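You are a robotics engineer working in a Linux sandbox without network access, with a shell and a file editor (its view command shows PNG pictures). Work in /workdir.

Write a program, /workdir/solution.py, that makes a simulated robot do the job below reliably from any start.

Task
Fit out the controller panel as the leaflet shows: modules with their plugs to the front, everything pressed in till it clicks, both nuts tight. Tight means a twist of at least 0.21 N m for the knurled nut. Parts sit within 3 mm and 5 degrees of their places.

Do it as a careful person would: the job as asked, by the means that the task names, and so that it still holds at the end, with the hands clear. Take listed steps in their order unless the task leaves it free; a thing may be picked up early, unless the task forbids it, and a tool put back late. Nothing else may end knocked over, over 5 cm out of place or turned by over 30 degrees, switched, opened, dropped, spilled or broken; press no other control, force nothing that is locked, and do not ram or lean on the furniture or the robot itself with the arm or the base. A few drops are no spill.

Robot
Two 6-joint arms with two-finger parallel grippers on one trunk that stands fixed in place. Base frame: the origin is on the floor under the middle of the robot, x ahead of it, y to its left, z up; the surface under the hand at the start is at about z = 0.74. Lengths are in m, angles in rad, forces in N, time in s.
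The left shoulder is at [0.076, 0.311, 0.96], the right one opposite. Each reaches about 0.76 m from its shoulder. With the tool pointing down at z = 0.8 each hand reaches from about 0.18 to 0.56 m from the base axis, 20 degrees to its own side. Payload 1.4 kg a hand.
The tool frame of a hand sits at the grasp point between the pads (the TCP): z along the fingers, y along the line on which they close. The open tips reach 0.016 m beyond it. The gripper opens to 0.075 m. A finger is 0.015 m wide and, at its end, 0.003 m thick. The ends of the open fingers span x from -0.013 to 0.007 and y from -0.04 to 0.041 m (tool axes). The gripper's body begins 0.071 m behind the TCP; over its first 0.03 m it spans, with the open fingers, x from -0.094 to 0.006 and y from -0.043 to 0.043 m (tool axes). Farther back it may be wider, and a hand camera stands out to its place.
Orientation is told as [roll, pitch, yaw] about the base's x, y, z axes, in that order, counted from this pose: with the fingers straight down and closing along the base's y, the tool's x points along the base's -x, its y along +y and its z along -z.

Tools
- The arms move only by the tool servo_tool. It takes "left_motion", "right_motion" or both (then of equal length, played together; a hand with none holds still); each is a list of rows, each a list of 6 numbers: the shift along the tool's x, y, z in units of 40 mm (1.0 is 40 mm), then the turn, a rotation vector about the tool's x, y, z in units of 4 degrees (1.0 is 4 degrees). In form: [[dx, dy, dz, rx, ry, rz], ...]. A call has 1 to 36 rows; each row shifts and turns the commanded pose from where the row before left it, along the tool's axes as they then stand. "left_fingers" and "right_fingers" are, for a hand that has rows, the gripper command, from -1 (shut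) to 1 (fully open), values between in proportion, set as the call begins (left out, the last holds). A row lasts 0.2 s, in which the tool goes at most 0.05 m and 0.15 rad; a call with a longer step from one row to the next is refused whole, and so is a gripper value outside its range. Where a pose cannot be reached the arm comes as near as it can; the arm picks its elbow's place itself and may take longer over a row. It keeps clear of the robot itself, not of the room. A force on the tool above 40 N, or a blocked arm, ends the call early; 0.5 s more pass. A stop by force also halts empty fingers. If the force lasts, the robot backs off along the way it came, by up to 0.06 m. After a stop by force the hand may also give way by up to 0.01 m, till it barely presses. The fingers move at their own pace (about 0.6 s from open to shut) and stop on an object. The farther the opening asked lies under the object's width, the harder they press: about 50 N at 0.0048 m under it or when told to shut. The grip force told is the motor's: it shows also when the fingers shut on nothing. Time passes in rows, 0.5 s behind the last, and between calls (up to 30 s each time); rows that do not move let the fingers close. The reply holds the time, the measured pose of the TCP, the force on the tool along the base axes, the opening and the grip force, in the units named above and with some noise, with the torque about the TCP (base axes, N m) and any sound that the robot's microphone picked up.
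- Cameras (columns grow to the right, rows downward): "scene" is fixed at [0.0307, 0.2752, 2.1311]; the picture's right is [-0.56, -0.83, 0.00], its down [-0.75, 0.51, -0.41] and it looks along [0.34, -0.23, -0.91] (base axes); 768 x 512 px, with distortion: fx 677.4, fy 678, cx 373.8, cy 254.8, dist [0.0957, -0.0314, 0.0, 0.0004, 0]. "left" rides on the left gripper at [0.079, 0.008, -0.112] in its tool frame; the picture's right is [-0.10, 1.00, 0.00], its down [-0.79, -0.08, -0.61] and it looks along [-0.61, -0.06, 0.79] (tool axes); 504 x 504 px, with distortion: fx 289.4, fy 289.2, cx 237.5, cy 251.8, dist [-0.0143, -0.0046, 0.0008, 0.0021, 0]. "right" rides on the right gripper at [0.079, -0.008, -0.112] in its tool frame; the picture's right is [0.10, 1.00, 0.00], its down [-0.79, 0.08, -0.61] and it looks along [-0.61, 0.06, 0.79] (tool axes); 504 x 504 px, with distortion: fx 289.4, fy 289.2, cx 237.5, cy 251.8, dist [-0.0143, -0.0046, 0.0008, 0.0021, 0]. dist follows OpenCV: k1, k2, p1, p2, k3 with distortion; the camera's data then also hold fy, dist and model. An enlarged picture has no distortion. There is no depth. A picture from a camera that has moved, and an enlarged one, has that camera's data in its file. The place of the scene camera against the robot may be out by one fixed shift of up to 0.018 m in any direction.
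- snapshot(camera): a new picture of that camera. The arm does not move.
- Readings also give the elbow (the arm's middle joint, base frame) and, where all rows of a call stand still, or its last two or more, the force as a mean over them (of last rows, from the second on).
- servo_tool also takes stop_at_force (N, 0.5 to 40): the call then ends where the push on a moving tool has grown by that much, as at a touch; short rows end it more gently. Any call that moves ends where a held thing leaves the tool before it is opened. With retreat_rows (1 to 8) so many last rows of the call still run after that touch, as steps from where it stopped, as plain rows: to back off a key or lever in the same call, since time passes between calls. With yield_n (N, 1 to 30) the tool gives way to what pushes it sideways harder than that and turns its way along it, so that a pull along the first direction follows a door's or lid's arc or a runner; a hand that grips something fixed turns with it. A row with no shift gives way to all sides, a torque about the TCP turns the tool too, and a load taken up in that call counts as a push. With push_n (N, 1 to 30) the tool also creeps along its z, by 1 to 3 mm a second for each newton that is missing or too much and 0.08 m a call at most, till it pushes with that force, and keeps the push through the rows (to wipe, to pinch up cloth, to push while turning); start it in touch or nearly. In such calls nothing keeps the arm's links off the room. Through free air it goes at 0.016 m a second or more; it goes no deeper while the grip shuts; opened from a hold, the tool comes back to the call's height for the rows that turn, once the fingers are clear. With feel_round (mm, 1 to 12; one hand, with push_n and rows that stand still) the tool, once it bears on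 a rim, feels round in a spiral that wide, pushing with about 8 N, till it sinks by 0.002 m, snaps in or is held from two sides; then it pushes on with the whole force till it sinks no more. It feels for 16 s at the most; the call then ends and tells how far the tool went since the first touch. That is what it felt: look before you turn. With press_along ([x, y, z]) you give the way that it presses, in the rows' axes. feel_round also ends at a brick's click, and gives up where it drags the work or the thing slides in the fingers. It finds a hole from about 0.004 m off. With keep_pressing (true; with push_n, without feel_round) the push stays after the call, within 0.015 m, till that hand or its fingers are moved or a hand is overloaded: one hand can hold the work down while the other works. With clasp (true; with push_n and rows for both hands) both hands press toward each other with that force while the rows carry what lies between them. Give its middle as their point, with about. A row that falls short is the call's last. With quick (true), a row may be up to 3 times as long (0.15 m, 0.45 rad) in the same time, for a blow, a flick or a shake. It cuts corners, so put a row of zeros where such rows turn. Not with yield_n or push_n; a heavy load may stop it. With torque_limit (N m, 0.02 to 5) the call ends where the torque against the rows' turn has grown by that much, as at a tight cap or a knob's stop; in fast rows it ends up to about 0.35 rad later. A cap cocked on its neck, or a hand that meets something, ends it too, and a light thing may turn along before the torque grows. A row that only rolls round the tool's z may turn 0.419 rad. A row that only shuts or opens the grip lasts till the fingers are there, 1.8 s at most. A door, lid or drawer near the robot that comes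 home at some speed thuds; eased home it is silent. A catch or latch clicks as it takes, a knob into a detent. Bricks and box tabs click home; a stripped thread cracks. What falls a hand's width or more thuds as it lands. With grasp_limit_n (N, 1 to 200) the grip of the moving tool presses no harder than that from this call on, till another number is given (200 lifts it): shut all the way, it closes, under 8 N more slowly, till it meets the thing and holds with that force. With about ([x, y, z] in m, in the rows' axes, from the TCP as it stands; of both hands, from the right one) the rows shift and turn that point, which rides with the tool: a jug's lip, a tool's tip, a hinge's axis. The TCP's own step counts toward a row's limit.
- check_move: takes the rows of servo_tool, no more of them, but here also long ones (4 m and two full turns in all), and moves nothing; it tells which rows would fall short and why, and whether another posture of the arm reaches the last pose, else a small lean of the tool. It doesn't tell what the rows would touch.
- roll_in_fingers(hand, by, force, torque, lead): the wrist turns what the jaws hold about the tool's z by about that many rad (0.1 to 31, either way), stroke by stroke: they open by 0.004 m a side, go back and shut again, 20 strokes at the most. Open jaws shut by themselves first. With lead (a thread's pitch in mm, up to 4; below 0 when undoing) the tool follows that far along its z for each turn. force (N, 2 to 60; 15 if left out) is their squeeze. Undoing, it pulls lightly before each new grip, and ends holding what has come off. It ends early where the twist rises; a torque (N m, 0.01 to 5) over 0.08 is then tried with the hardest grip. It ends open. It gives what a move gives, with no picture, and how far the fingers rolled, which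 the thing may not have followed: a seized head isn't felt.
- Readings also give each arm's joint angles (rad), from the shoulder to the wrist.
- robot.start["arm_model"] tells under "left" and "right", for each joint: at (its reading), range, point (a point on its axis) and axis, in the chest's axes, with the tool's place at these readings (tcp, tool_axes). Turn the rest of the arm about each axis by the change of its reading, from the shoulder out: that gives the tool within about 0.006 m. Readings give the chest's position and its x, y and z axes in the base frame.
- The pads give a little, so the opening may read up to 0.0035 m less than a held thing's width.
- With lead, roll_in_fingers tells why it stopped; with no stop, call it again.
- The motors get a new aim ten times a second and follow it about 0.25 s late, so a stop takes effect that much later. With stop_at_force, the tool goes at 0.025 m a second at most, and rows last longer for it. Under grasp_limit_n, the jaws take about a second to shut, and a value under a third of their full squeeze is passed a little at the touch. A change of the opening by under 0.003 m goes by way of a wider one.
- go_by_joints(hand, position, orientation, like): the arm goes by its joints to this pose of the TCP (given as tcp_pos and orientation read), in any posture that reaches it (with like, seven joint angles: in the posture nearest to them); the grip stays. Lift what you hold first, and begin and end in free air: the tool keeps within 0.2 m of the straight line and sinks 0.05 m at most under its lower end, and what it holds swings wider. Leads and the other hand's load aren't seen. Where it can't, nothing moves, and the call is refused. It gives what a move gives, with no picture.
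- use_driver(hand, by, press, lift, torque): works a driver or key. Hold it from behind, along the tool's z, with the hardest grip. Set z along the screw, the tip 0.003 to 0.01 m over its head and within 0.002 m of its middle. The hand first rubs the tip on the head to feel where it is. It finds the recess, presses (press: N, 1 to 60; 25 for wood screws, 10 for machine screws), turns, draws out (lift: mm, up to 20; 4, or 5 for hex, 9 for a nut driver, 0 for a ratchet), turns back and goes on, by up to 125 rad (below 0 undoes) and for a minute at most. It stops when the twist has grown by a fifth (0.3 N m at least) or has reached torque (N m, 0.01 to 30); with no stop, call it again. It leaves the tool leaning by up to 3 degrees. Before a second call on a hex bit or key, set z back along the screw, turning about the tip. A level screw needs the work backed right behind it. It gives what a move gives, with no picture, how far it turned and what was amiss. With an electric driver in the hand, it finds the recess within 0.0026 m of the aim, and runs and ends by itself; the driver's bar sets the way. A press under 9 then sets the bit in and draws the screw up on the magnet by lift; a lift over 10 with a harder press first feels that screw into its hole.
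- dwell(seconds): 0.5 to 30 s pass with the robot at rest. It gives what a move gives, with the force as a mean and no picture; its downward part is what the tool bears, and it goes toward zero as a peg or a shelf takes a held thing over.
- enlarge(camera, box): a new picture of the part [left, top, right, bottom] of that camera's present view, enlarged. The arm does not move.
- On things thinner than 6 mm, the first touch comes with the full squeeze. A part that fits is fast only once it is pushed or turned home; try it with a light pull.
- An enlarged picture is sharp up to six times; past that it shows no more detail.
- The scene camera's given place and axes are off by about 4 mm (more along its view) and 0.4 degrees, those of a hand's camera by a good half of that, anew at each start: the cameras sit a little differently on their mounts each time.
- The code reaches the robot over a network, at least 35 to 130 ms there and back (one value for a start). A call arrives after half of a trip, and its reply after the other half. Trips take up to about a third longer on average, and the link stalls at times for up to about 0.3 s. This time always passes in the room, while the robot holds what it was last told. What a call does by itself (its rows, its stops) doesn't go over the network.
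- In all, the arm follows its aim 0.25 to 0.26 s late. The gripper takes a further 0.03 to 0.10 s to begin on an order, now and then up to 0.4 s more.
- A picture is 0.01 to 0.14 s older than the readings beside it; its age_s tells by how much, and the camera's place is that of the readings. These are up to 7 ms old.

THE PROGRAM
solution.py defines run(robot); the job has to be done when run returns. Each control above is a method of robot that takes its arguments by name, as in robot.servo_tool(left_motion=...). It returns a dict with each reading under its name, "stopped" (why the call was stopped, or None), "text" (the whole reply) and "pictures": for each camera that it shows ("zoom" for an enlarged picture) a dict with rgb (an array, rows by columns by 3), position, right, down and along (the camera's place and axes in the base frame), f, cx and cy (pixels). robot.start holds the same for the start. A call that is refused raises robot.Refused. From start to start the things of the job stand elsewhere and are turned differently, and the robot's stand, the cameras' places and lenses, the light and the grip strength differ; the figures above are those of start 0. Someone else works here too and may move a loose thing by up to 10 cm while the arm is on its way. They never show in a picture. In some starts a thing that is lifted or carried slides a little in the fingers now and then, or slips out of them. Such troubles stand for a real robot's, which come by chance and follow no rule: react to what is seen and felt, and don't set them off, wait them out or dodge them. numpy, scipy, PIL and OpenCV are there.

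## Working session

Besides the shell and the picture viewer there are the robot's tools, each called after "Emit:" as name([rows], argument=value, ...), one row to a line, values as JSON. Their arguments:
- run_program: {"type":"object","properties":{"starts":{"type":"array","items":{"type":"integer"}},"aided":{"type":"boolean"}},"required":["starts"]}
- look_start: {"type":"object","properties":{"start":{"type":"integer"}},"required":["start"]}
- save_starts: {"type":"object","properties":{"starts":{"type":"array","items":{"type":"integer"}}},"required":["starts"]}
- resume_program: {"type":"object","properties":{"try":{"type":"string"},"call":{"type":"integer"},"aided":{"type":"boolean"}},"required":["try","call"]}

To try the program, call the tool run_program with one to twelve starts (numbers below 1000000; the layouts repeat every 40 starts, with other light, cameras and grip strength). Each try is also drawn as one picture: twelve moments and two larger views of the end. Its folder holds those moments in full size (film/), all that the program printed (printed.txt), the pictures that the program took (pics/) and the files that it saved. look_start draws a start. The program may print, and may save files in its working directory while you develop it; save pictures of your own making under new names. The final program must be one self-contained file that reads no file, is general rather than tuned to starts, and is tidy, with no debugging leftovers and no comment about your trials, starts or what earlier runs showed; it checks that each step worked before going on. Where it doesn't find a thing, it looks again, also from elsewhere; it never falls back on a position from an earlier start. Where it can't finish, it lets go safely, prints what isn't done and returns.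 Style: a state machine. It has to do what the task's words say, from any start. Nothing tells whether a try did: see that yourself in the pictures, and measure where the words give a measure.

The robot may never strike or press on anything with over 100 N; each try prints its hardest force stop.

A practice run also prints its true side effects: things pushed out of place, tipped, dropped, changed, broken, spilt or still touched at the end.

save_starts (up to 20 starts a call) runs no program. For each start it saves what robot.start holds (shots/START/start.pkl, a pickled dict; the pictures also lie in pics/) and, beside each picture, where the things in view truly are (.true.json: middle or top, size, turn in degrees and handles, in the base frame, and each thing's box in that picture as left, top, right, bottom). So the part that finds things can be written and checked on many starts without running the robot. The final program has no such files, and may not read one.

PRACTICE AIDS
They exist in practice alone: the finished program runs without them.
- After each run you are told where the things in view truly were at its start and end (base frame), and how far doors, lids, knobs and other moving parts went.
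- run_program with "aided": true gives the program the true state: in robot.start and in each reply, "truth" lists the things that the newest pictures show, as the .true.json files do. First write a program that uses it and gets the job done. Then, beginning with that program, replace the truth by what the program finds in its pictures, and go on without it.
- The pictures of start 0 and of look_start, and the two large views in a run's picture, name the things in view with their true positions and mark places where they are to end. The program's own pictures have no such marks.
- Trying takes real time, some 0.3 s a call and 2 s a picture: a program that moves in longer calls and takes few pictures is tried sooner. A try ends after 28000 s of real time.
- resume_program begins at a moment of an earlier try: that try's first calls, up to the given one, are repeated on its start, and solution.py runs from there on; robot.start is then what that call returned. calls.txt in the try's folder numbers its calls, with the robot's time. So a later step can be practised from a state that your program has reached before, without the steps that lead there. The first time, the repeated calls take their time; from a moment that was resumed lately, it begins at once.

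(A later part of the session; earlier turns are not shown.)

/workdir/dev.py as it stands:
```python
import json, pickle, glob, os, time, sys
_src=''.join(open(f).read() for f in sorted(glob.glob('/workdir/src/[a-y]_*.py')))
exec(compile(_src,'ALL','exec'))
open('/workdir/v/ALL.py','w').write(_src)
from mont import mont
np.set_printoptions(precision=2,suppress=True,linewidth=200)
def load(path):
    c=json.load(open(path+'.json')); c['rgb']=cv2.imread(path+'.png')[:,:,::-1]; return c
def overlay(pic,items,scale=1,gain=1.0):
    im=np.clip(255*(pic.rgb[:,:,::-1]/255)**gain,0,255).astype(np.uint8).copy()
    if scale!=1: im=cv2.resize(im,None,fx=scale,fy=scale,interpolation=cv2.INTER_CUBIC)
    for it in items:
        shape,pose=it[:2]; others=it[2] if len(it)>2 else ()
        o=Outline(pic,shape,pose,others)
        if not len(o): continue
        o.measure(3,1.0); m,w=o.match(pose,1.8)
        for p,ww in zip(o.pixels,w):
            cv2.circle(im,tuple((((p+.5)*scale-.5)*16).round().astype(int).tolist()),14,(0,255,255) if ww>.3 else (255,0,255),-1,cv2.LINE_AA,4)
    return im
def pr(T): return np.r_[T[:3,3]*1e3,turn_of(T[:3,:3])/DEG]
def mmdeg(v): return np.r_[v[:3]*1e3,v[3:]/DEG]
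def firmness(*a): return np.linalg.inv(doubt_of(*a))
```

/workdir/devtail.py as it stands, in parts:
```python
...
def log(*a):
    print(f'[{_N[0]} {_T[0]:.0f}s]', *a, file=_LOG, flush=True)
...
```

```bash
cd /workdir; head -60 runs/018_start12/log.txt | cut -c1-220; cat show.sh; cat ov.py | head -50
```

```text
[0 0s] == survey 
[9 6s]    search panel 0.72
[9 6s]    search white module 0.49
[9 6s]    search grey module 0.68
[9 6s]    search yellow module 0.86
[9 6s]    search blue module 0.80
[9 6s]    search red module 0.83
[9 6s]    search plug rack 0.59
[9 6s]    search fuse rack 0.61
[9 6s]    search tin bar 0.85
[9 6s]    search orange relay 0.73
[9 6s]    search teal relay 0.78
[9 6s]    search teal relay 0.75
[9 6s]    search orange relay 0.72
[9 6s]    search yellow fuse 0.88
[9 6s]    search green fuse 0.98
[9 6s]    search red fuse 0.96
[9 6s]    search white plug 0.65
[9 6s]    search grey plug 0.52
[9 6s]    search yellow plug 0.55
[9 6s]    search blue plug 0.42
[9 6s]    search red plug 0.81
[9 6s]    search brass nut 0.84
[9 6s]    search brass nut 0.84
[9 6s]    search rest 0.73
[9 6s]    search tin bar 0.85
[9 6s]     panel [573.  41. 740.   0.   0.  -0.] | plug rack [482. 337. 740.  -0.   0.  -0.] | fuse rack [ 562. -212.  740.   -0.   -0.   -1.] | rest [ 657. -225.  740.    0.    0.  179.] | grey module [547. 247. 740.   
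[9 6s]     cpu 32s
[9 6s] == calibrate 
[11 38s]    fit#0 ? 0.94/113 d [ 1.8 -1.7 -0.7  0.1  0.2 -0. ] prior [2.5 2.5 2.5 0.2 0.2 0.2] post [0.4 0.6 0.4 0.2 0.2 0.2] 0.2s
[13 40s]    fit#1 ? 0.93/126 d [ 0.4 -0.1  0.1 -0.1 -0.1  0.2] prior [0.4 0.6 0.4 0.2 0.2 0.2] post [0.3 0.4 0.3 0.1 0.2 0.2] 0.1s
[15 44s]    fit#2 panel 0.87/498 d [  8.6 -19.9   7.6   2.7  -5.4  -3.6] prior [28.7 25.6 21.2  3.   3.6  3.2] post [0.3 0.2 0.4 0.1 0.2 0.1] 0.5s
[17 47s]    fit#3 panel 0.92/700 d [ 2.9  1.   0.8  0.1 -0.1  0.3] prior [3.8 3.5 2.6 0.6 0.6 0.4] post [0.1 0.  0.1 0.1 0.1 0. ] 0.1s
[20 53s]    fit#4 ? 0.97/115 d [-2.6 -1.6  0.9 -0.1 -0.1  0.2] prior [2.5 2.5 2.5 0.2 0.2 0.2] post [0.3 0.6 0.4 0.2 0.2 0.2] 0.2s
[22 54s]    fit#5 ? 0.96/132 d [-0.2  0.1 -0.3  0.   0.  -0.1] prior [0.4 0.6 0.4 0.2 0.2 0.2] post [0.3 0.4 0.4 0.1 0.1 0.2] 0.1s
[24 59s]    fit#6 panel 0.93/521 d [-10.8 -11.6  -4.   -0.7   2.    3.4] prior [28.3 26.4 22.8  3.2  3.6  3.2] post [0.2 0.1 0.3 0.1 0.2 0.1] 0.4s
[26 62s]    fit#7 panel 0.95/700 d [ 0.3  3.2  0.7  0.5 -0.1 -0.1] prior [3.1 3.6 2.4 0.6 0.5 0.4] post [0.1 0.1 0.1 0.1 0.1 0. ] 0.1s
[26 62s]     errors ('l', array([-23.,   9.,   9.,  53., -72.,  44.]), array([15., 20.,  2.])) ('r', array([ -3.,   1.,  -0., -28.,  17.,  52.]), array([-10.,  13.,  -0.]))
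[26 62s] == tour 
[29 70s]    fit#8 panel 0.93/163 d [-7.8 -0.6 -2.3  0.1  0.5 -0.6] prior [7.2 5.5 5.6 0.7 0.8 0.7] post [1.  1.1 1.2 0.3 0.3 0.2] 0.3s
[29 70s]    search white module 0.22
[29 70s]    search grey plug 0.90
[29 70s]    search yellow plug 0.42
[29 70s]    search blue plug 0.78
[32 79s]    fit#9 panel 0.96/204 d [-6.7 -2.1 -8.4 -0.6  0.6  0.5] prior [7.8 5.4 6.3 0.7 0.9 0.7] post [0.9 1.2 1.  0.2 0.3 0.2] 0.2s
[32 79s]    search white module 0.11
[32 79s]    search yellow plug 0.28
[35 88s]    fit#10 panel 0.89/243 d [ 2.6  0.1  0.1 -0.  -0.4 -0. ] prior [5.3 4.1 4.  0.6 0.7 0.6] post [0.6 0.7 0.7 0.3 0.2 0.2] 0.0s
[35 88s]    search white module 0.56
[35 88s]    search yellow plug 0.89
[38 97s]    fit#11 panel 0.97/251 d [ 2.   0.1  1.4  0.1 -0.3 -0. ] prior [5.5 4.2 4.3 0.5 0.7 0.6] post [0.6 0.8 0.7 0.2 0.2 0.1] 0.0s
[38 97s]    search white module 0.07
[41 106s]    fit#12 panel 0.90/310 d [-0.2 -2.3  2.7 -0.3  0.   0.1] prior [4.7 5.2 4.5 0.6 0.7 0.6] post [0.7 0.5 0.7 0.2 0.2 0.2] 0.0s
[41 106s]    search white module 0.17
[44 116s]    fit#13 panel 0.93/293 d [ 0.3  2.2  2.2  0.5 -0.  -0. ] prior [5.  5.2 4.7 0.6 0.7 0.6] post [0.8 0.6 0.7 0.2 0.2 0.2] 0.0s
[44 116s]    search white module 0.24
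[47 126s]    fit#14 panel 0.95/19 d [-2.  -0.2 -1.9  0.1  0.2 -0.1] prior [4.4 4.9 4.8 0.6 0.6 0.6] post [1.8 1.5 1.5 0.4 0.3 0.4] 0.0s
[47 126s]    search white module 0.21
[50 136s]    fit#15 panel 0.94/29 d [-1.6  0.1 -1.7 -0.1  0.2  0.1] prior [4.7 4.9 5.4 0.6 0.6 0.6] post [1.8 1.2 1.6 0.4 0.3 0.4] 0.0s
[50 136s]    search white module 0.14
show () 
{ 
    grep -v "   search" runs/$1/log.txt | awk -v a=$2 -v b=$3 '{n=substr($1,2)+0} n>=a && n<=b' | grep -v "== land\|== adjust\|== push" | sed 's/  */ /g; s/ prior.*//; s/ the commanded.*//' | cut -c1-${4:-130}
}
"""ov.py RUN look1 look2 ... : overlays of logged fits; 'c12' shows the picture of call 12"""
from dev import *
def rec(run): return pickle.load(open(f'/workdir/runs/{run}/rec.pkl','rb'))
_M={}
def shot(run,call):
    if run not in _M:
        calls=[i+1 for i,(n,k,r) in enumerate(rec(run)['rec']) if r.get('pictures')]
        files=sorted((f for f in glob.glob(f'/workdir/runs/{run}/pics/*.png') if '/000_' not in f),key=lambda f:int(os.path.basename(f).split('_')[0]))
        _M[run]=dict(zip(calls[::-1],files[::-1]))
    return load(_M[run][min(c for c in _M[run] if c>=call)][:-4])
def mk(solids,edges=()):
    s=Shape();s.solids=list(solids);s.edges=list(edges);return s
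def look(run,R,i):
    L=R['looks'][i]
    return [Picture(shot(run,c),T,g) for c,T,g in L['pics']],mk(*L['shape']),[(mk(s),T,k) for s,T,k in L['others']],L
if __name__=='__main__':
    ims=[];cols=4;scale=.75
    for a in sys.argv[1:]:
        if '_' in a: run=a;R=rec(run)
        elif a[0]=='s': scale=float(a[1:])
        elif a[0]=='n': cols=int(a[1:])
        elif a[0]=='c':
            im=(255*(shot(run,int(a[1:]))['rgb'][:,:,::-1]/255)**.75).astype(np.uint8).copy();cv2.putText(im,a,(5,20),0,.7,(255,255,255),2);ims.append(im)
        else:
            pics,S,O,L=look(run,R,int(a))
            for p in pics:
                im=overlay(p,[(S,L['pose'],O)],gain=.75);cv2.putText(im,f"{a} {L['name']} {L['score']:.2f}",(5,20),0,.7,(255,255,255),2);ims.append(im)
    mont(ims,min(cols,len(ims)),'/workdir/v/a.png',scale)
```

View /workdir/runs/018_start12/film.png

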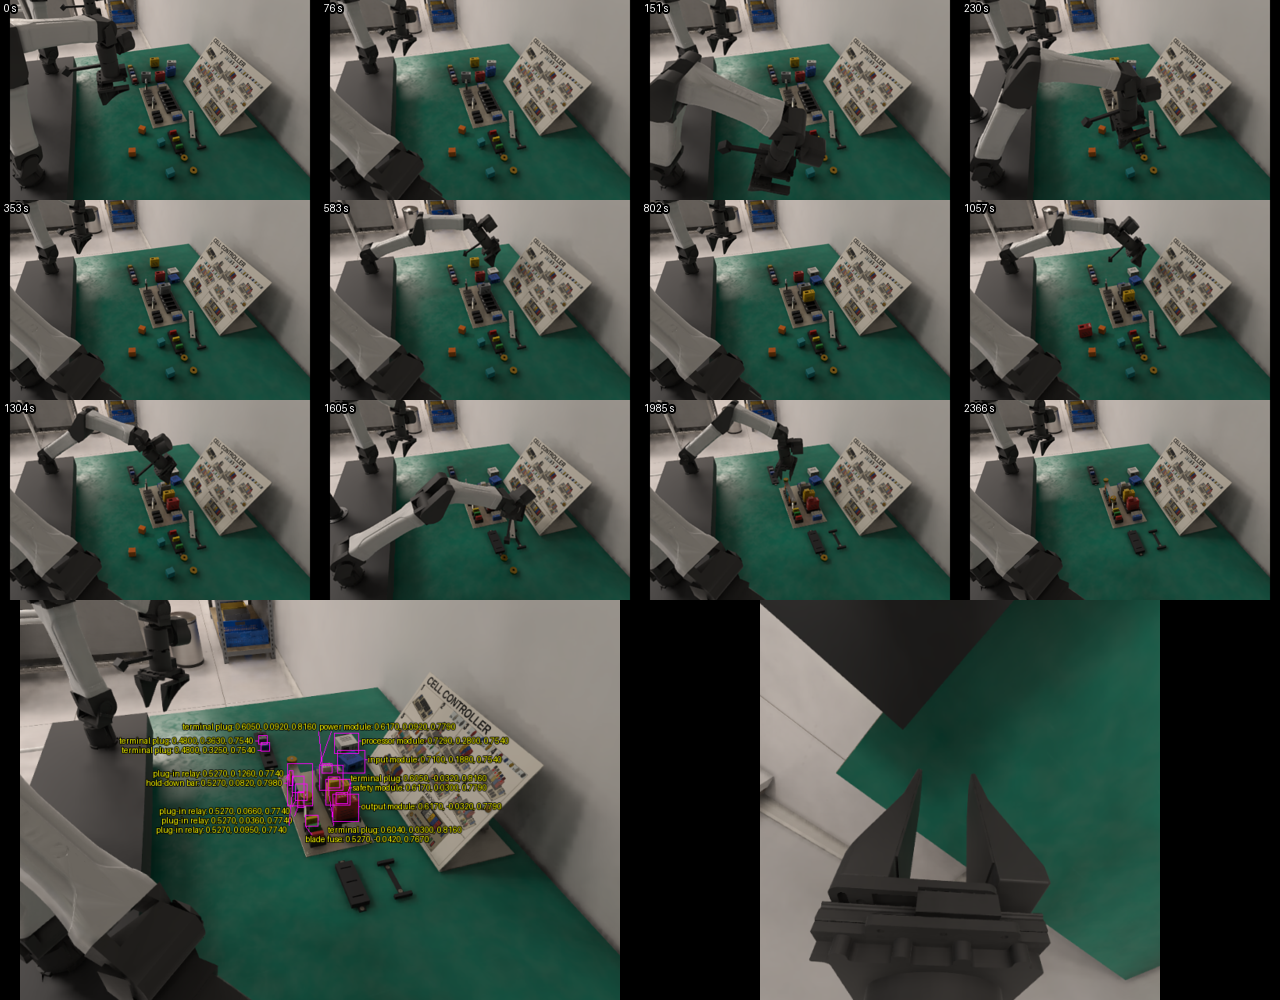

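```bash
cd /workdir; . ./show.sh; show 018_start12 128 166 170; python ov.py 018_start12 c29 c32 c35 c132 c135 c138 c140 c144 s.62 n4
```

```text
[129 316s] fit#44 panel 0.98/168 d [ 0.6 0.4 1.3 0. -0.1 0. ]
[132 324s] fit#45 panel 0.87/307 d [ 2.3 -0.2 0.7 0. -0.5 -0.1]
[132 324s] white module [729. 327. 740. 0. -0. -17.]
[132 324s] cpu 6s
[132 324s] == choose white module
[132 324s] == plan white module
[132 324s] white module left lean 45 from -17 to -0 tip [ 1. 0. 50.] skew 0 seat dz 6 cost 4.6
[132 324s] == approach white module
[135 331s] fit#46 white module 0.98/86 d [ 8. 0.8 -2.5 -0.3 0.3 -0.2]
[135 331s] == plan white module
[135 331s] white module left lean 50 from 2 to -0 tip [ 5. 0. 44.] skew 20 seat dz 6 cost 5.2
[135 331s] == approach white module
[138 335s] fit#47 white module 0.97/96 d [-4.1 -0.1 -0.5 0.2 0.3 0.1]
[138 335s] == pick white module
[140 337s] fit#48 white module 0.95/239 d [ 0.4 0. -1. -0.1 -0.1 0. ]
[144 343s] fit#49 white module 0.42/142 d [ 2.6 0.3 -1.4 0.8 -0.9 0.8]
[144 343s] fit#50 white module 0.57/180 d [ 2.9 1. -17.4 1.1 0.1 2.4]
[144 343s] opening 28.4 hold vs plan [ 5.1 2. -15.2 1. 0.1 2.4]
[144 343s] == carry white module
[144 343s] white module left lean 50 to -3 tip [-0. -1. 59.] skew 0 seat dz 6 cost 1.7
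[144 343s] == hover white module
[145 344s] >> servo_tool stopped in row 1 (left hand): the held thing left the tool;
[145 344s] TROUBLE the part slipped out of the fingers
[145 344s] == recover white module
[148 348s] == choose white module
[148 348s] == find white module
[156 353s] white module [726. 319. 754. 90. 4. 4.]
[156 353s] cpu 15s
[156 353s] == tour white module
[156 353s] white module [726. 319. 754. 90. 4. 4.]
[156 353s] == choose white module
[156 353s] == plan white module
[156 353s] blue module left lean 50 from 5 to -150 tip [ 2. -6. 37.] skew 0 stand [360. 240. 768. -90.7 52.4 90.7] cost 8.5
[156 353s] cpu 13s
[156 353s] == approach blue module
[159 388s] fit#51 blue module 0.81/41 d [ 4.9 -1.1 1.2 -0.2 -0.3 0.2]
[159 388s] == pick blue module
[161 390s] fit#52 blue module 1.00/89 d [ 1.1 -0.3 -0.9 -0. -0. -0.2]
[163 392s] fit#53 blue module 0.90/86 d [ 0.4 -0.8 -0.1 -0.2 -0.1 -0. ]
[166 397s] == plan blue module
[166 397s] blue module left lean 45 from 5 to -150 tip [ 2. -3. 37.] skew 0 stand [360. 240. 768. -90.7 52.4 90.7] cost 9.5
[166 397s] cpu 12s
[166 397s] == approach blue module
```

View /workdir/v/a.png

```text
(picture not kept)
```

```bash
cd /workdir; cat src/f_find.py
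```

```text
# ---------------------------------------------------------------- searching the table

WORK_AREA = np.array([[0.17, -0.62], [0.92, 0.62]])
MAT_HUE = 165.0
HUES = {"red": (1, 15), "orange": (26, 10), "yellow": (49, 14), "green": (128, 20), "teal": (186, 11),
        "blue": (221, 20), "mat": (MAT_HUE, 12)}
TINTS = ["dark", "pale", *HUES]


def tints(rgb, mat_hue=MAT_HUE, mat_level=110.0):
    """How much each pixel looks like each tint, judged against the mat's hue and brightness."""
    hue, vivid, value = np.moveaxis(cv2.cvtColor(np.asarray(rgb, np.float32), cv2.COLOR_RGB2HSV), -1, 0)
    hue = hue - (mat_hue - MAT_HUE) * ramp(np.abs(hue - mat_hue), 60, 30)
    level = value / mat_level
    vivid = ramp(vivid, 0.3, 0.45) * ramp(level, 0.15, 0.3)
    maps = [(1 - vivid) * ramp(level, 0.95, 0.65), (1 - vivid) * ramp(level, 0.5, 0.75)]
    maps += [vivid / (1 + (wrapped(hue - middle, 360) / width) ** 6) for middle, width in HUES.values()]
    return np.array(maps, np.float32)


@functools.lru_cache(maxsize=None)
def tint_of(colour):
    return int(tints([[colour]]).argmax())


class Overview(Picture):
    """Pictures taken from one spot, redrawn as one view straight down on the work area."""

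    def __init__(self, pictures, pixel=0.8 * MM):
        eye = pictures[0].eye
        columns, rows = ((WORK_AREA[1] - WORK_AREA[0]) / pixel).astype(int)[::-1]
        cy, cx = (WORK_AREA[1] - eye[:2]) / pixel
        super().__init__({"rgb": np.zeros((rows, columns, 3)), "position": eye, "right": (0, -1, 0), "down": (-1, 0, 0),
                          "along": (0, 0, -1), "f": (eye[2] - TABLE_Z) / pixel, "cx": cx, "cy": cy})
        self.cell = 2 * pixel
        grid = np.mgrid[:rows, :columns].transpose(1, 2, 0)
        points = np.dstack([WORK_AREA[1] - grid * pixel, np.full((rows, columns), TABLE_Z)]).astype(np.float32)
        shown = np.zeros((rows, columns), bool)
        for picture in pictures:
            pixels = picture.project(points)
            inside = picture.inside(pixels, 1)
            colours = picture.sample(pixels[inside])
            both = shown[inside]
            self.rgb[inside] = colours * (self.rgb[inside][both].mean() / colours[both].mean() if both.any() else 1)
            shown |= inside
        small = cv2.resize(self.rgb, (columns // 2, rows // 2), interpolation=cv2.INTER_AREA)
        hue, vivid, value = np.moveaxis(cv2.cvtColor(small, cv2.COLOR_RGB2HSV), -1, 0)
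        mat = (vivid > 0.4) & (np.abs(hue - MAT_HUE) < 22) & (value > 20)
        if not mat.any():
            mat = value > 0
        near = cv2.GaussianBlur(np.dstack([value * mat, mat]).astype(np.float32), (0, 0), 30)
        level = (near[..., 0] + 0.02 * np.median(value[mat])) / (near[..., 1] + 0.02)
        self.tints = tints(small, np.median(hue[mat]), level) * shown[:rows // 2 * 2:2, :columns // 2 * 2:2]

    def lightness(self, shape, pose):
        """How bright the top of a shape's first solid is."""
        corners = apply(pose, shape.solids[0][2])
        top = corners[np.argsort(-corners[:, 2])[:4]]
        points = (top.mean(0) + np.linspace(0.3, 0.85, 4)[:, None, None] * (top - top.mean(0))).reshape(-1, 3)
        return np.median(self.sample(self.project(points)).mean(1))

    def cells(self, points):
        """Where the points lie in the maps of the tints."""
        return self.project(points) / 2 - 0.25

    def point_at(self, cell, height):
        ray = self.rays(2 * np.asarray(cell, float) + 0.5)[0]
        return self.eye + ray * (TABLE_Z + height - self.eye[2]) / ray[2]

    def draw(self, bodies, corner=(0, 0), size=None):
        """The tint that the shapes would show in each cell, or -1."""
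        drawing = np.full(self.tints.shape[1:] if size is None else size[::-1], -1, np.int8)
        solids = [(apply(pose, solid[2]), paint) for shape, pose in bodies
                  for solid, paint in zip(shape.solids, shape.paints) if paint is not None]
        for points, paint in sorted(solids, key=lambda solid: solid[0][:, 2].max()):
            hull = cv2.convexHull(np.round((self.cells(points).clip(-2000, 2000) - corner) * 8).astype(np.int32))
            cv2.fillConvexPoly(drawing, hull, tint_of(paint), cv2.LINE_8, 3)
        return drawing


def resting_poses(thing):
    """The ways in which a thing can lie on the table, as poses around the spot under its first solid."""
    attitudes = [((0, 0, 0), thing.kind.period if thing.loose else 2 * np.pi)]
    if thing.loose and thing.kind is BAR:
        attitudes += [((31 * DEG, 0, 0), 2 * np.pi), ((np.pi / 2, 0, 0), np.pi)]
    elif thing.loose and thing.kind.foot:
        attitudes += [((np.pi / 2, 0, 0), 2 * np.pi), ((0, np.pi / 2, 0), 2 * np.pi)]
    step = min(20 * DEG, 14 * MM / np.linalg.norm(thing.shape.corners[:, :2], axis=1).max())
    poses = []
    for rotvec, period in attitudes:
        middle = turn(rotvec) @ thing.shape.solids[0][2].mean(0)
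        lying = frame(-np.r_[middle[:2], (thing.shape.corners @ turn(rotvec).T)[:, 2].min()], turn(rotvec))
        poses += [yawed(yaw) @ lying for yaw in np.linspace(0, period, max(1, round(period / step)), endpoint=False)]
    return poses


def likely_poses(view, thing, known):
    """Blob by blob, the poses at which the thing would best explain the colours that no known thing explains."""
    shape = thing.shape
    explained = view.draw([(other.shape, other.pose) for other in known])
    free = {tint: view.tints[tint] * (1 - cv2.dilate((explained == tint).astype(np.uint8), np.ones((3, 3))))
            for tint in dict.fromkeys(tint_of(paint) for paint in shape.paints if paint is not None)}
    if thing.loose and TINTS.index("pale") in free:
        pale = free[TINTS.index("pale")]
        sheets = cv2.morphologyEx(np.uint8(ndimage.binary_fill_holes(pale > 0.4)), cv2.MORPH_OPEN, np.ones((40, 40)))
        pale *= 1 - cv2.dilate(sheets, np.ones((7, 7)))
    width = np.median(np.ptp(shape.solids[0][2], axis=0)) / view.cell
    main = next(iter(free.values()))
    blobs = cv2.GaussianBlur(main, (0, 0), 0.3 * width) - cv2.GaussianBlur(main, (0, 0), 0.8 * width)
    peaks = np.argwhere((blobs == ndimage.maximum_filter(blobs, int(width))) & (blobs > 0.06))
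    border = int(4 * np.ptp(shape.corners, axis=0).max() / view.cell) + 20
    free = {tint: np.pad(values, border) for tint, values in free.items()}
    for peak in sorted(peaks, key=lambda peak: -blobs[tuple(peak)])[:16]:
        found = []
        for resting in resting_poses(thing):
            height = apply(resting, shape.solids[0][2])[:, 2].mean()
            spot = view.point_at(peak[::-1], height)
            pose = frame((*spot[:2], TABLE_Z)) @ resting
            cells = view.cells(apply(pose, shape.corners))
            corner, size = cells.min(0).astype(int) - 4, np.ptp(cells, axis=0).astype(int) + 10
            leeway = size.max() // 2 - 4
            if size.max() + leeway > border:
                continue
            (left, top), (right, bottom) = corner - leeway + border, corner + size + leeway + border
            stamp = view.draw([(shape, pose)], corner, size)
            ring = cv2.dilate((stamp >= 0).astype(np.uint8), np.ones((7, 7))) > (stamp >= 0)
            score = sum(cv2.matchTemplate(values[top:bottom, left:right],
                                          np.float32((stamp == tint) / (stamp >= 0).sum() - 0.8 * ring / ring.sum()),
                                          cv2.TM_CCORR) for tint, values in free.items())
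            _, fill, _, slide = cv2.minMaxLoc(score)
            found.append((fill, frame(view.point_at(peak[::-1] + slide - leeway, height) - spot) @ pose))
        yield [entry for entry in sorted(found, key=lambda entry: -entry[0])[:4] if entry[0] > 0.25]


def bar_support(pose, rests):
    """The bar lies on the table, flat or on edge, or on both blocks of its rest or on one, or it leans on them."""
    axes, tilt = yawed(yaw_of(pose))[:3, :3], tilt_of(pose)
    line = apply(pose, np.outer(np.linspace(-88, 88, 60), (MM, 0, 0)))
    near = not rests
    for rest in rests:
        line = apply(inv(rest.pose), line)
        borne = np.array([rest.shape.top_under(point) > 5 * MM for point in line])
        if borne[:28].any() and borne[32:].any() and tilt < 0.1:
            return 10 * MM, doubt_of((10, 8, 1), (3, 1, 6), axes), 1.0
        near = (np.abs(line[:, :2]) < (35 * MM, 60 * MM)).all(1).any()
    if 0.1 < tilt < 1.2:
        return 0.0, doubt_of((10, 8, 1), (2, 1, 6), axes), 1.0 if near else 0.8
    if tilt < 0.1 and near:
        return 5 * MM, doubt_of((10, 8, 5), (2, 3, 6), axes), 1.0
    return 0.0, doubt_of((10, 8, 0.5), (1, 0.5, 6), axes), 1.0


def support(thing, pose, known):
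    """How far a resting pose has to be lifted onto what lies under it, the doubt about it then, and its odds."""
    if not thing.loose:
        return 0.0, doubt_of((8, 8, 0.3), (0.2, 0.2, 6)), 1.0
    if thing.kind is BAR:
        return bar_support(pose, [other for other in known if other.name == "rest"])
    middle = apply(pose, thing.shape.corners.mean(0))
    for other in known:
        top = other.shape.top_under(apply(inv(other.pose), middle))
        if not other.loose and top > 0:
            own_rack = other.name == f"{thing.kind.name} rack"
            if own_rack and tilt_of(pose) < 0.1:
                return top - thing.kind.foot * MM, doubt_of((8, 8, 0.5), (0.7, 0.7, 8)), 1.0
            return top, doubt_of((8, 8, 5), (12, 12, 12)), 0.7 if own_rack else 0.87
    return 0.0, doubt_of((8, 8, 0.5), (0.7, 0.7, 12)), 1.0


def search(view, thing, known):
    """Looks for a thing all over a view; gives the best fit, with its score lowered where colours don't fit."""
    others = [(other.shape, other.pose, -0.5 * MM) for other in known]
    best = Fit(None)
    for poses in likely_poses(view, thing, known):
        for fill, pose in poses:
            height, doubt, odds = support(thing, pose, known)
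            ray = view.eye - pose[:3, 3]
            pose = frame(ray * height / ray[2]) @ pose
            fit = fit_pose([view], thing.shape, pose, doubt, others, (7, 4, 3))
            fit.score *= odds * min(1.0, 0.4 + fill) * (0.8 + 0.2 * fill)
            best = fit if fit.score > best.score else best
        if best.score > 0.85:
            break
    return best
```

```bash
cd /workdir; cat > q1.py <<'EOF'
import sys,pickle,numpy as np
np.set_printoptions(precision=1,suppress=True,linewidth=200)
R=pickle.load(open(f'runs/{sys.argv[1]}/rec.pkl','rb'))['rec']
s=sys.argv[4] if len(sys.argv)>4 else 'left'
for i in range(int(sys.argv[2]),int(sys.argv[3])+1):
    n,k,r=R[i-1]
    if n!='servo_tool': print(i,n); continue
    print(i,f"t{r['t']:.1f}",len(k.get(s+'_motion',[])),'fing',None if k.get(s+'_fingers') is None else round(37.5*(k[s+'_fingers']+1),1),k.get('grasp_limit_n',''),np.array(r[s+'_tcp_pos'])*1e3,np.degrees(r[s+'_orientation']),'op',round(r[s+'_opening']*1e3,1),'gf',r[s+'_finger_force'],'F',np.array(r[s+'_wrist_force']),r.get('heard') or '',(r['stopped'] or '')[:50])
EOF
python q1.py 018_start12 138 148; python q1.py 018_start12 159 168;python q1.py 018_start12 231 254; cat src/d_arm.py | sed -n 95,283p
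```

```text
138 snapshot
139 t336.6 4 fing None  [727.8 311.  846.8] [  8.5 -54.7  -3.5] op 59.6 gf 0.1 F [-5.6  0.   0.3]  
140 enlarge
141 t339.4 7 fing None  [726.1 311.2 814.4] [  8.4 -53.9  -3.4] op 59.6 gf 0.0 F [-7.9 -0.5  1.8]  
142 t341.0 4 fing 0.0  [725.8 311.8 813.1] [  8.7 -53.7  -3.7] op 27.6 gf 59.4 F [ 0.4 -1.3  1. ]  
143 t342.7 5 fing None  [719.2 312.1 840. ] [  8.6 -51.6  -3.6] op 28.4 gf 0.3 F [ 0.3  0.6 -3.9]  
144 enlarge
145 t344.4 14 fing None  [723.9 311.4 848.9] [  8.6 -52.8  -3.7] op 0.0 gf 46.5 F [-0.8  0.8 -0.7]  stopped in row 1 (left hand): the held thing left 
146 t345.7 1 fing 8.0 200 [724.5 310.6 850.3] [  8.7 -52.9  -3.8] op 8.0 gf 0.1 F [ 1.5  1.6 -0.4]  
147 t347.5 5 fing None  [726.3 309.9 904.2] [  8.8 -53.6  -4. ] op 8.0 gf 0.1 F [ 7.2  0.4 -0.1]  
148 go_by_joints
159 snapshot
160 t389.8 4 fing None  [707.4 192.4 815.3] [  5.  -46.    1.2] op 62.5 gf 0.0 F [-0.5  0.7  1.1]  
161 enlarge
162 t391.9 5 fing None  [702.8 192.4 797.8] [  5.6 -44.5   0.6] op 62.5 gf 0.0 F [-2.8  0.4  2.8]  
163 enlarge
164 t394.0 5 fing None  [710.8 191.8 795.9] [  5.6 -46.8   0.9] op 62.5 gf 0.6 F [-6.   1.9  4.6]  
165 t395.8 6 fing None  [716.7 195.  793.9] [  6.2 -48.5   1. ] op 62.6 gf 0.5 F [-6.2  1.6  5.7]  
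166 t397.4 5 fing None  [712.6 194.4 814.3] [  6.  -46.9   0.6] op 62.5 gf 0.1 F [-6.3  1.9  1. ]  
167 t411.6 6 fing 62.0  [698.2 193.4 878.7] [  5.8 -48.    0. ] op 62.5 gf 0.1 F [ 8.3 -1.7 -1.1]  
168 t413.9 8 fing None  [702.4 189.  823.9] [  5.4 -49.3   0.1] op 62.5 gf 0.2 F [-2.3  0.   1.4]  
231 snapshot
232 t586.6 4 fing None  [687.9 193.6 797. ] [  7.7 -38.2 -21.8] op 69.5 gf 0.1 F [ 2.4 -0.1  0.3]  
233 enlarge
234 t588.8 6 fing None  [692.2 194.9 789.8] [  8.4 -39.3 -22.3] op 69.5 gf 0.3 F [-1.1  0.5  2. ]  
235 t590.0 3 fing None  [692.3 196.7 780.6] [  7.6 -39.6 -21.6] op 69.5 gf 0.2 F [-1.6  0.5  1.3]  
236 t591.6 4 fing 0.0  [692.6 195.2 780.5] [  7.2 -39.6 -21.6] op 63.9 gf 60.1 F [ 4.3 -1.3  2.5]  
237 t592.7 2 fing None  [690.5 195.6 782.9] [  7.2 -39.  -21.5] op 63.9 gf 59.7 F [ 1.7 -0.2 -0.5]  
238 t593.9 2 fing 74.0  [692.7 194.  783.6] [  7.  -39.6 -21.6] op 73.9 gf 0.1 F [ 2.8 -1.3  0.4]  
239 t595.5 5 fing None  [694.1 194.  818. ] [  7.1 -40.  -21.7] op 73.9 gf 0.2 F [-2.3 -0.1 -1.5]  
240 t598.7 13 fing 75.0  [511.2 249.8 918. ] [  3.6 -10.5  -8.9] op 73.9 gf 0.1 F [ 6.1 -0.8  2.3]  
241 snapshot
242 t613.2 9 fing 75.0  [705.2 182.2 894.8] [  4.7 -50.2   4.6] op 73.9 gf 0.0 F [-7.9  3.6 -0.3]  
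243 t615.5 8 fing None  [704.7 185.9 823.9] [  5.4 -49.5   4.8] op 73.9 gf 0.1 F [0.8 0.4 1.7]  
244 snapshot
245 t617.1 4 fing None  [709.7 187.5 805.7] [  5.4 -50.3   6.2] op 73.9 gf 0.1 F [-6.9  2.1  0.5]  
246 enlarge
247 t619.7 6 fing None  [712.8 185.6 789.8] [  4.8 -51.1   6. ] op 74.0 gf 1.0 F [-1.6  0.3  2.9]  
248 t621.1 4 fing None  [713.8 183.6 787.7] [  4.6 -51.1   6. ] op 74.0 gf 0.6 F [-2.1  0.4  2.3]  
249 t622.7 4 fing 0.0  [714.7 183.5 788.5] [  4.6 -51.1   5.9] op 63.1 gf 59.7 F [-0.9  1.3  2.8]  
250 t623.7 2 fing None  [714.8 183.5 789.3] [  4.7 -51.2   5.8] op 63.1 gf 59.8 F [-6.6  2.2  1. ]  
251 t625.0 2 fing 74.0  [715.1 184.  789.6] [  4.7 -51.2   5.8] op 74.1 gf 0.0 F [-1.   0.4  0.2]  
252 t626.6 5 fing None  [712.3 184.2 813. ] [  5.2 -50.2   5.4] op 74.1 gf 0.1 F [-7.   2.7 -1.9]  
253 t630.2 15 fing 75.0  [521.9 244.3 910.1] [ 3.7 -8.6 -9.2] op 74.1 gf 0.0 F [ 6.4 -1.3  0.4]  
254 snapshot
        self.chain = Chain(start["arm_model"][side], frame(start["chest position"]))
        self.q = self.chain.zero
        self.sense = np.zeros(6)
        self.sounds = []
        self.popped = False
        self.take(start)
        self.aim = self.q.copy()
        self.adrift = False
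        # For each joint: how far it rests from its aim, and how far it trails that aim when it moves.
        self.lag = np.c_[np.zeros(6), [5, 14, 10, 9, 7, 6]] * 1e-3
        self.lag_doubt = np.array([np.diag([8e-3, 0.4 * width]) ** 2 for width in self.lag[:, 1]])
        # The errors of the readings: each joint's offset, play and sag, then a shift of the whole arm.
        self.errors = np.zeros(21)
        self.doubt = np.diag(np.r_[[20, 25, 25, 50, 50, 50], [4, 1.5, 1.5, 2, 3, 3], [0, 15, 15, 30, 20, 0],
                                   [12, 12, 4]] * 1e-3) ** 2

    def take(self, reply):
        """Notes the readings of a reply."""
        self.reply = reply
        self.stop = reply.get("stopped") or ("out of reach" if "out of reach" in reply.get("text", "") else "")
        self.stop = self.stop or ("the elbow has snapped through" if self.overstretched else "")
        self.sounds.append(str(reply.get("heard")))
        self.popped |= "pop" in self.sounds[-1]
        turned = Rotation.from_euler("xyz", self.reading("orientation")).as_matrix()
        q = self.chain.inverse(frame(self.reading("tcp_pos"), turned @ TOOL_DOWN))
        self.sense = np.clip(self.sense + (q - self.q) / 2.5e-3, -1, 1)
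        self.q = q

    def reading(self, name):
        return np.array(self.reply[f"{self.side}_{name}"], float)

    def heard(self, sound):
        return any(sound in sounds for sounds in self.sounds)

    @property
    def opening(self):
        return float(self.reading("opening")) / MM

    @property
    def overstretched(self):
        return self.reading("joint angles")[JOINTS[2]] < self.chain.straight

    def offsets(self, q, sense):
        offset, play, sag = self.errors[:18].reshape(3, 6)
        return offset + play * sense + sag * self.chain.levers(q)

    def pose_at(self, q, sense):
        return frame(self.errors[18:]) @ self.chain.pose(q + self.offsets(q, sense))

    @property
    def pose(self):
        """Where the tool truly is."""
        return self.pose_at(self.q, self.sense)

    def postures(self, goals, least_bend=0.0):
        """The joints' true angles with the tool at the goals."""
        return self.chain.inverse(frame(-self.errors[18:]) @ goals, least_bend)

    def solve(self, goals, sense=0.0):
        """The readings at which the tool would truly be at the goals, or as near as the joints allow."""
        true = self.postures(goals, max(0.05, 0.2 + self.offsets(self.q, 0.0)[2]))
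        q = true - self.offsets(true - self.offsets(true, sense), sense)
        return np.clip(q, self.chain.low + 0.02, self.chain.high - 0.02)

    def slack(self, goals):
        """How easily the tool gets to the goals; below 0 where it doesn't."""
        return self.chain.slack(self.postures(goals))

    def sensitivity(self, point):
        """How the errors move what the hand carries at this point."""
        jacobian = self.chain.jacobian(self.q + self.offsets(self.q, self.sense), point - self.errors[18:])
        return np.hstack([jacobian, jacobian * self.sense, jacobian * self.chain.levers(self.q), np.eye(6, 3)])

    def doubt_at(self, point):
        slopes = self.sensitivity(point)
        return slopes @ self.doubt @ slopes.T

    def correct(self, thing, fit, point):
        """Shares the gap between where a thing was expected and where it was seen between arm and thing."""
        seen = inv(self.pose) @ fit.pose
        own = apply(inv(thing.pose), point)
        slopes = self.sensitivity(point)
        before = slopes @ self.doubt @ slopes.T + thing.doubt
        gain = self.doubt @ slopes.T @ np.linalg.inv(before)
        left = thing.doubt @ np.linalg.inv(before)
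        miss = gap_at(thing.pose, fit.pose, point)
        thing.pose = nudged(thing.pose, left @ miss, point) if thing.loose else thing.pose
        for _ in range(3):
            now = self.pose @ seen
            self.errors -= gain @ np.r_[apply(now, own) - apply(thing.pose, own), gap(thing.pose, now)[3:]]
        self.doubt = self.doubt - gain @ (before - fit.doubt) @ gain.T
        if thing.loose:
            thing.pose = self.pose @ seen
            thing.doubt = thing.doubt - left @ (before - fit.doubt) @ left.T

    def bend(self, q, force, point, torque=(0, 0, 0)):
        """How far the aim must lie beyond a posture for the tool to push with this force at a point."""
        return self.chain.jacobian(q, point).T @ np.r_[force, torque] / STIFFNESS

    def aims_for(self, postures):
        """Aims that lead the joints through the postures, each ahead by its joint's friction."""
        rest, width = self.lag.T
        lead = np.clip((self.aim - self.q - rest) / width, -1, 1)
        aims, last = [], self.q
        for q in postures:
            lead = np.clip(lead + (q - last) / 3e-3, -1, 1)
            aims.append(q + rest + width * lead)
            last = q
        return np.array(aims)

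    def send(self, aims, opening=None, still=0, **options):
        """Plays the aims, one a row, in as few calls as may be."""
        aims = np.array(aims).reshape(-1, 6)
        aims[:, 2] = np.maximum(aims[:, 2], self.chain.straight + 0.14)
        rows, at = [], self.chain.pose(self.aim)
        for goal in self.chain.pose(aims):
            step = gap(at, goal)
            pieces = 1 + int(max(np.linalg.norm(step[:3]) / 0.048, np.linalg.norm(step[3:]) / 0.145))
            for piece in [between(at, goal, (i + 1) / pieces) for i in range(pieces)]:
                local = inv(at) @ piece
                rows.append(np.r_[local[:3, 3] / 0.04, turn_of(local[:3, :3]) / (4 * DEG)].tolist())
                at = piece
        rows += [[0.0] * 6] * still
        if opening is not None:
            options[f"{self.side}_fingers"] = float(np.clip(2 * opening / FULL_OPENING - 1, -1, 1))
        before = self.q
        for first in range(0, len(rows), 36):
            self.take(self.robot.servo_tool(**{f"{self.side}_motion": rows[first:first + 36]}, **options))
            if self.stop:
                break
        self.aim = self.q.copy() if self.stop else aims[-1]
        self.adrift |= bool(self.stop)
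        travel = np.abs(self.q - before).sum()
        self.doubt[:6, :6] += np.diag([1, 1, 1, 2, 2, 2]) ** 2 * (0.6e-3 ** 2 + 2e-3 ** 2 * travel)
        self.doubt[18:, 18:] += np.eye(3) * (0.1e-3 ** 2 + 0.6e-3 ** 2 * travel)
        self.lag_doubt[:, 0, 0] += 0.5e-3 ** 2 + 4e-3 ** 2 * travel

    def glide(self, poses, speed=1.0, opening=None, still=0):
        """Moves through free air along the poses, easing in and out, and learns how the joints trail."""
        poses = [self.pose] + list(poses)
        fine = [self.pose]
        for a, b in zip(poses, poses[1:]):
            step = gap(a, b)
            pieces = 1 + int(max(np.linalg.norm(step[:3]) / 0.02, np.linalg.norm(step[3:]) / 0.1))
            fine += [between(a, b, (i + 1) / pieces) for i in range(pieces)]
        path = self.solve(np.array(fine), self.sense)
        heading = np.clip(self.sense + (path[-1] - path[max(-3, -len(path))]) / 2.5e-3, -1, 1)
        path += np.linspace(0, self.offsets(self.q, self.sense) - self.offsets(self.q, heading), len(path))
        steps = np.array([gap(a, b) for a, b in zip(fine, fine[1:])])
        effort = np.max([np.linalg.norm(steps[:, :3], axis=1) / 0.04, np.linalg.norm(steps[:, 3:], axis=1) / 0.12,
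                         np.abs(np.diff(path, axis=0)).max(1) / 0.13], axis=0)
        marks = np.r_[0, np.cumsum(effort + 1e-9)]
        count = int(np.ceil(marks[-1] / speed + 2 * min(1.0, 4 * marks[-1]) + 0.5))
        pace = np.minimum(np.minimum(np.arange(count) + 0.7, count - 0.6 - np.arange(count)), 2.0)
        at = np.cumsum(pace) / pace.sum() * marks[-1]
        postures = np.transpose([np.interp(at, marks, joint) for joint in path.T])
        tail = postures[-1] - np.vstack([self.q, postures])[max(-4, -count - 1)]
        self.send(self.aims_for(postures), opening, still)
        if self.adrift:
            self.anchor()
        elif np.abs(self.aim - self.q - self.lag[:, 0]).max() > 0.07:
            self.adrift = True
            raise Blocked("the arm was held up")
        else:
            self.learn_lag(tail)

    def anchor(self):
        """A stop leaves the robot's aim a little off the readings: sets it to a known one again."""
        pose = self.chain.pose(self.aim)
        orientation = Rotation.from_matrix(pose[:3, :3] @ TOOL_DOWN).as_euler("xyz")
        with contextlib.suppress(self.robot.Refused):
            self.take(self.robot.go_by_joints(hand=self.side, position=pose[:3, 3].tolist(),
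                                              orientation=orientation.tolist(),
                                              like=np.insert(self.aim, 2, 0).tolist()))
            self.adrift = bool(self.stop)

    def fold_back(self):
        """Bends an overstretched elbow the right way again."""
        self.aim = self.q + (0, -0.45, 0.6, -0.15, 0, 0)
        self.anchor()

    def learn_lag(self, tail):
        for joint in np.flatnonzero(np.abs(tail) > 6e-3):
            row = np.array([1.0, np.sign(tail[joint])])
            doubt = self.lag_doubt[joint]
            gain = doubt @ row / (row @ doubt @ row + 2.5e-3 ** 2)
            self.lag[joint] += gain * np.clip(self.aim[joint] - self.q[joint] - row @ self.lag[joint], -0.02, 0.02)
            self.lag[joint, 1] = max(self.lag[joint, 1], 2e-3)
            self.lag_doubt[joint] = doubt - np.outer(gain, row @ doubt)
```

```bash
cd /workdir; cat > q2.py <<'EOF'
import sys,pickle,glob,re,numpy as np
np.set_printoptions(precision=0,suppress=True,linewidth=200)
for d in sorted(glob.glob('runs/01[3-8]_start*')):
    try: R=pickle.load(open(d+'/rec.pkl','rb'))['rec']
    except Exception as e: continue
    L=open(d+'/log.txt').read()
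    states=[(int(a),b) for a,b in re.findall(r'\[(\d+) \d+s\] == (.*)',L)]
    for s in ('left','right'):
        cmd=75; lim=200
        for i,(n,k,r) in enumerate(R):
            if s+'_fingers' in k: cmd=37.5*(k[s+'_fingers']+1)
            if s+'_opening' not in r or s+'_motion' not in k: continue
            st=[b for a,b in states if a<=i][-1]
            if st.startswith(('screw','tighten')): continue
            op=r[s+'_opening']*1e3; gf=r[s+'_finger_force']
            if cmd<1 and op>4 and gf<30 or 'left the tool' in (r['stopped'] or ''):
                print(d[5:],i+1,st,'op',round(op,1),'gf',gf,'rows',len(k[s+'_motion']),(r['stopped'] or '')[:18],np.array(r[s+'_tcp_pos'])*1e3)
EOF
python q2.py
```

```text
013_start11 653 hover steel bar op 0.0 gf 43.4 rows 15 stopped in row 9 ( [612. -88. 854.]
013_start14 202 press blue module op 17.3 gf 0.1 rows 9 stopped in row 5 ( [602.  -4. 847.]
013_start14 716 approach yellow fuse op 26.4 gf 0.0 rows 22 stopped in row 5 ( [528.  21. 867.]
013_start7 607 set_down teal relay op 35.3 gf 0.1 rows 5 stopped in row 4 ( [358. 108. 794.]
013_start8 109 pick blue module op 0.0 gf 37.7 rows 5 stopped in row 5 ( [685. 242. 850.]
013_start9 96 pick white module op 17.7 gf 0.2 rows 5  [ 350. -229.  856.]
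013_start9 98 hover white module op 0.0 gf 42.5 rows 21 stopped in row 1 ( [ 350. -229.  857.]
016_start18 56 hover steel bar op 0.0 gf 40.6 rows 15 stopped in row 7 ( [ 638. -253.  886.]
018_start1 732 hover brass nut op 0.0 gf 39.0 rows 18 stopped in row 9 ( [ 647. -237.  886.]
018_start11 694 pick brass nut op 0.0 gf 46.1 rows 7 stopped in row 7 ( [ 343. -236.  805.]
018_start12 143 pick white module op 28.4 gf 0.3 rows 5  [719. 312. 840.]
018_start12 145 hover white module op 0.0 gf 46.5 rows 14 stopped in row 1 ( [724. 311. 849.]
018_start12 327 pick red module op 0.0 gf 46.4 rows 5 stopped in row 5 ( [626. 215. 858.]
```

```bash
cd /workdir; grep -h "hold vs plan" runs/018_start*/log.txt | awk '{gsub(/[\[\]]/," "); n=NF; z=$(n-3); x=$(n-5); if (z>3||z<-3||x>3||x<-3) print}' | cut -c1-140; for s in 1 8 11 12; do grep -B7 -A8 "slipped" runs/018_start$s/log.txt | grep -v "fit#\|search\|>>" | cut -c1-150; echo ----; done
```

```text
 300 442s      opening 17.3 hold vs plan  -4.6 -0.4  1.7 -1.4  1.  -0.2 
 324 481s      opening 17.3 hold vs plan  -3.4 -0.3  0.8 -1.1  0.8 -0.2 
 746 1322s      opening 25.2 hold vs plan  -3.2 -0.8 -0.5  0.1  0.9 15.  
 58 93s      opening 27.6 hold vs plan   1.4  0.4  3.5  0.3 -0.2  0.1 
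 59 95s      opening 27.5 hold vs plan   0.9  0.4  3.9  0.3  0.1 -0.1 
 243 340s      opening 17.0 hold vs plan   4.7  0.2 -0.3  0.5  4.2 -0.1 
 265 373s      opening 17.0 hold vs plan   3.2 -0.2  1.2 -0.5  1.1 -0.2 
 287 406s      opening 16.8 hold vs plan  -3.4  0.1 -0.2 -0.1 -1.5 -0.3 
 550 820s      opening 21.0 hold vs plan  -3.7 -0.   0.  -0.4  0.1 -0.3 
 678 1152s      opening 26.5 hold vs plan  -5.5  0.1  1.   0.   0.8 -1.3 
 144 343s      opening 28.4 hold vs plan    5.1   2.  -15.2   1.    0.1   2.4 
 478 1114s      opening 23.2 hold vs plan  -0.  -0.3 -7.5  1.4  0.6  1.3 
 807 1612s      opening 21.2 hold vs plan   4.4  0.1 -0.1  0.3  0.4 -1.  
 374 521s      opening 27.0 hold vs plan  -0.3 -1.   4.5 -4.7  0.4  0.2 
 520 722s      opening 21.3 hold vs plan   7.9  0.2  0.7 -0.9  1.2  0.2 
 646 1050s      opening 26.7 hold vs plan   3.6  1.1  1.1  0.4 -0.6  0.1 
 77 127s      opening 27.6 hold vs plan   0.8  0.3  3.5  0.7 -1.   0.  
 354 531s      opening 27.1 hold vs plan   1.   1.5  3.5  0.  -1.4 -0.2 
 513 760s      opening 21.4 hold vs plan   5.2 -0.2  2.4 -0.5  1.1 -1.1 
 401 580s      opening 27.2 hold vs plan  -0.3  0.2  5.5 -4.6  0.4  0.4 
 512 728s      opening 21.2 hold vs plan   3.3  0.   1.  -0.9  0.2 -0.8 
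 131 192s      opening 27.6 hold vs plan   3.  -1.4  3.2 -1.4 -1.5  0.1 
 296 429s      opening 17.2 hold vs plan   5.1 -0.4  0.4 -0.6  4.   0.4 
 396 598s      opening 20.9 hold vs plan   0.1 -0.  -4.3  0.   1.6  0.  
 444 668s      opening 7.9 hold vs plan   3.1  0.2  1.8  0.3  0.2 -0.  
 469 701s      opening 7.9 hold vs plan   1.9  0.1  3.6  0.1 -0.3 -0.1 
 513 758s      opening 21.3 hold vs plan   9.4 -0.3  2.2  0.  -2.7  0.3 
 555 835s      opening 26.4 hold vs plan   3.2 -0.2 -0.9 -0.5 -5.5 -3.8 
 62 101s      opening 27.3 hold vs plan  -4.9  0.4 -2.4  0.7  0.6  0.1 
 496 744s      opening 8.0 hold vs plan   3.1  0.   0.3 -0.2 -1.1 -0.1 
 538 798s      opening 21.2 hold vs plan  -4.1  0.2  8.2  0.3 -2.  -0.1 
 345 492s      opening 20.9 hold vs plan   4.   0.  -0.7  0.1 -2.   0.1 
 413 600s      opening 21.3 hold vs plan  -3.8  0.1 -0.3  0.1  4.2  0.1 
 469 684s      opening 8.0 hold vs plan   1.2  0.   3.3 -0.   0.7  0.  
 136 186s      opening 27.6 hold vs plan   3.5  1.1  4.4  1.1 -1.5 -0.  
 179 249s      opening 27.6 hold vs plan   2.2  1.2  3.5  1.3 -1.1  0.1 
 346 493s      opening 21.1 hold vs plan  -0.4  0.3  3.1  0.6  1.1  0.1 
 393 568s      opening 27.3 hold vs plan   0.4 -0.   8.  -3.8 -0.2  0.  
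 551 808s      opening 21.1 hold vs plan  -4.4  1.2 -4.5 -0.3  1.6 -2.4 
[731 1238s]     opening 25.2 hold vs plan [ 2.3  0.1  0.9  0.2 -0.3 -0. ]
[731 1238s] == carry brass nut
[731 1238s]     brass nut right lean 40 to 1 tip [-2. -0.  1.] skew 0 seat dz 7 cost 0.2
[731 1238s] == hover brass nut
[732 1240s]     TROUBLE the part slipped out of the fingers
[732 1240s] == recover brass nut
[735 1244s] == choose brass nut
[735 1244s] == find brass nut
[743 1248s]     brass nut [ 592. -324.  740.    0.    0.    1.]
[743 1248s] == tour brass nut
[743 1248s]     brass nut [ 592. -324.  740.    0.    0.    1.]
[743 1248s] == choose brass nut
----
[160 215s] == choose blue module
[160 215s] == plan red module
[160 215s]     red module left lean 55 from -12 to 0 tip [ 4.  0. 50.] skew 0 seat dz 6 cost 4.2
[160 215s] == approach red module
[163 221s] == pick red module
[168 228s]     TROUBLE the part slipped out of the fingers
[168 228s] == recover red module
[170 231s] == choose red module
[170 231s] == find red module
--
[647 1068s] == choose brass nut
[647 1068s] == plan brass nut
[647 1068s]     brass nut right lean 25 from -85 to 30 tip [-0.  3.  2.] skew 0 seat dz 7 cost 0.5
[647 1068s] == approach brass nut
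[650 1075s] == pick brass nut
[655 1082s]     TROUBLE the part slipped out of the fingers
[655 1082s] == recover brass nut
[657 1085s] == choose brass nut
[657 1085s] == find brass nut
[665 1088s]     brass nut [ 548. -307.  740.    0.    0.    1.]
[665 1088s] == tour brass nut
[665 1088s]     brass nut [ 548. -307.  740.    0.    0.    1.]
[665 1088s] == choose brass nut
----
[686 1170s] == plan brass nut
[686 1170s]     brass nut right lean 30 from 60 to 0 tip [-2. -0.  2.] skew 0 seat dz 7 cost 0.6
[686 1170s] == approach brass nut
[689 1176s] == pick brass nut
[694 1183s]     TROUBLE the part slipped out of the fingers
[694 1183s] == recover brass nut
[697 1188s] == choose brass nut
[697 1188s] == find brass nut
[705 1192s]     brass nut [ 366. -243.  740.    0.    0.    1.]
[705 1192s] == tour brass nut
[705 1192s]     brass nut [ 366. -243.  740.    0.    0.    1.]
[705 1192s] == choose brass nut
----
[144 343s]     opening 28.4 hold vs plan [  5.1   2.  -15.2   1.    0.1   2.4]
[144 343s] == carry white module
[144 343s]     white module left lean 50 to -3 tip [-0. -1. 59.] skew 0 seat dz 6 cost 1.7
[144 343s] == hover white module
[145 344s]     TROUBLE the part slipped out of the fingers
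[145 344s] == recover white module
[148 348s] == choose white module
[148 348s] == find white module
--
[318 754s]     red module left lean 25 from -2 to -0 tip [-3.  0. 44.] skew 0 stand [ 360. -120.  740.    0.    0.    0.] cost 4.6
[318 754s]     cpu 8s
[318 754s] == approach red module
[321 767s] == pick red module
[327 776s]     TROUBLE the part slipped out of the fingers
[327 776s] == recover red module
[330 780s] == choose red module
[330 780s] == plan blue module
[330 780s]     blue module left lean 45 from -12 to -90 tip [ 3. -6. 37.] skew 20 stand [ 360.   240.   768.  -127.3    0.   127.3] cost 9.5
[330 780s]     cpu 10s
[330 780s] == approach blue module
[333 794s] == look_around blue module
----
```

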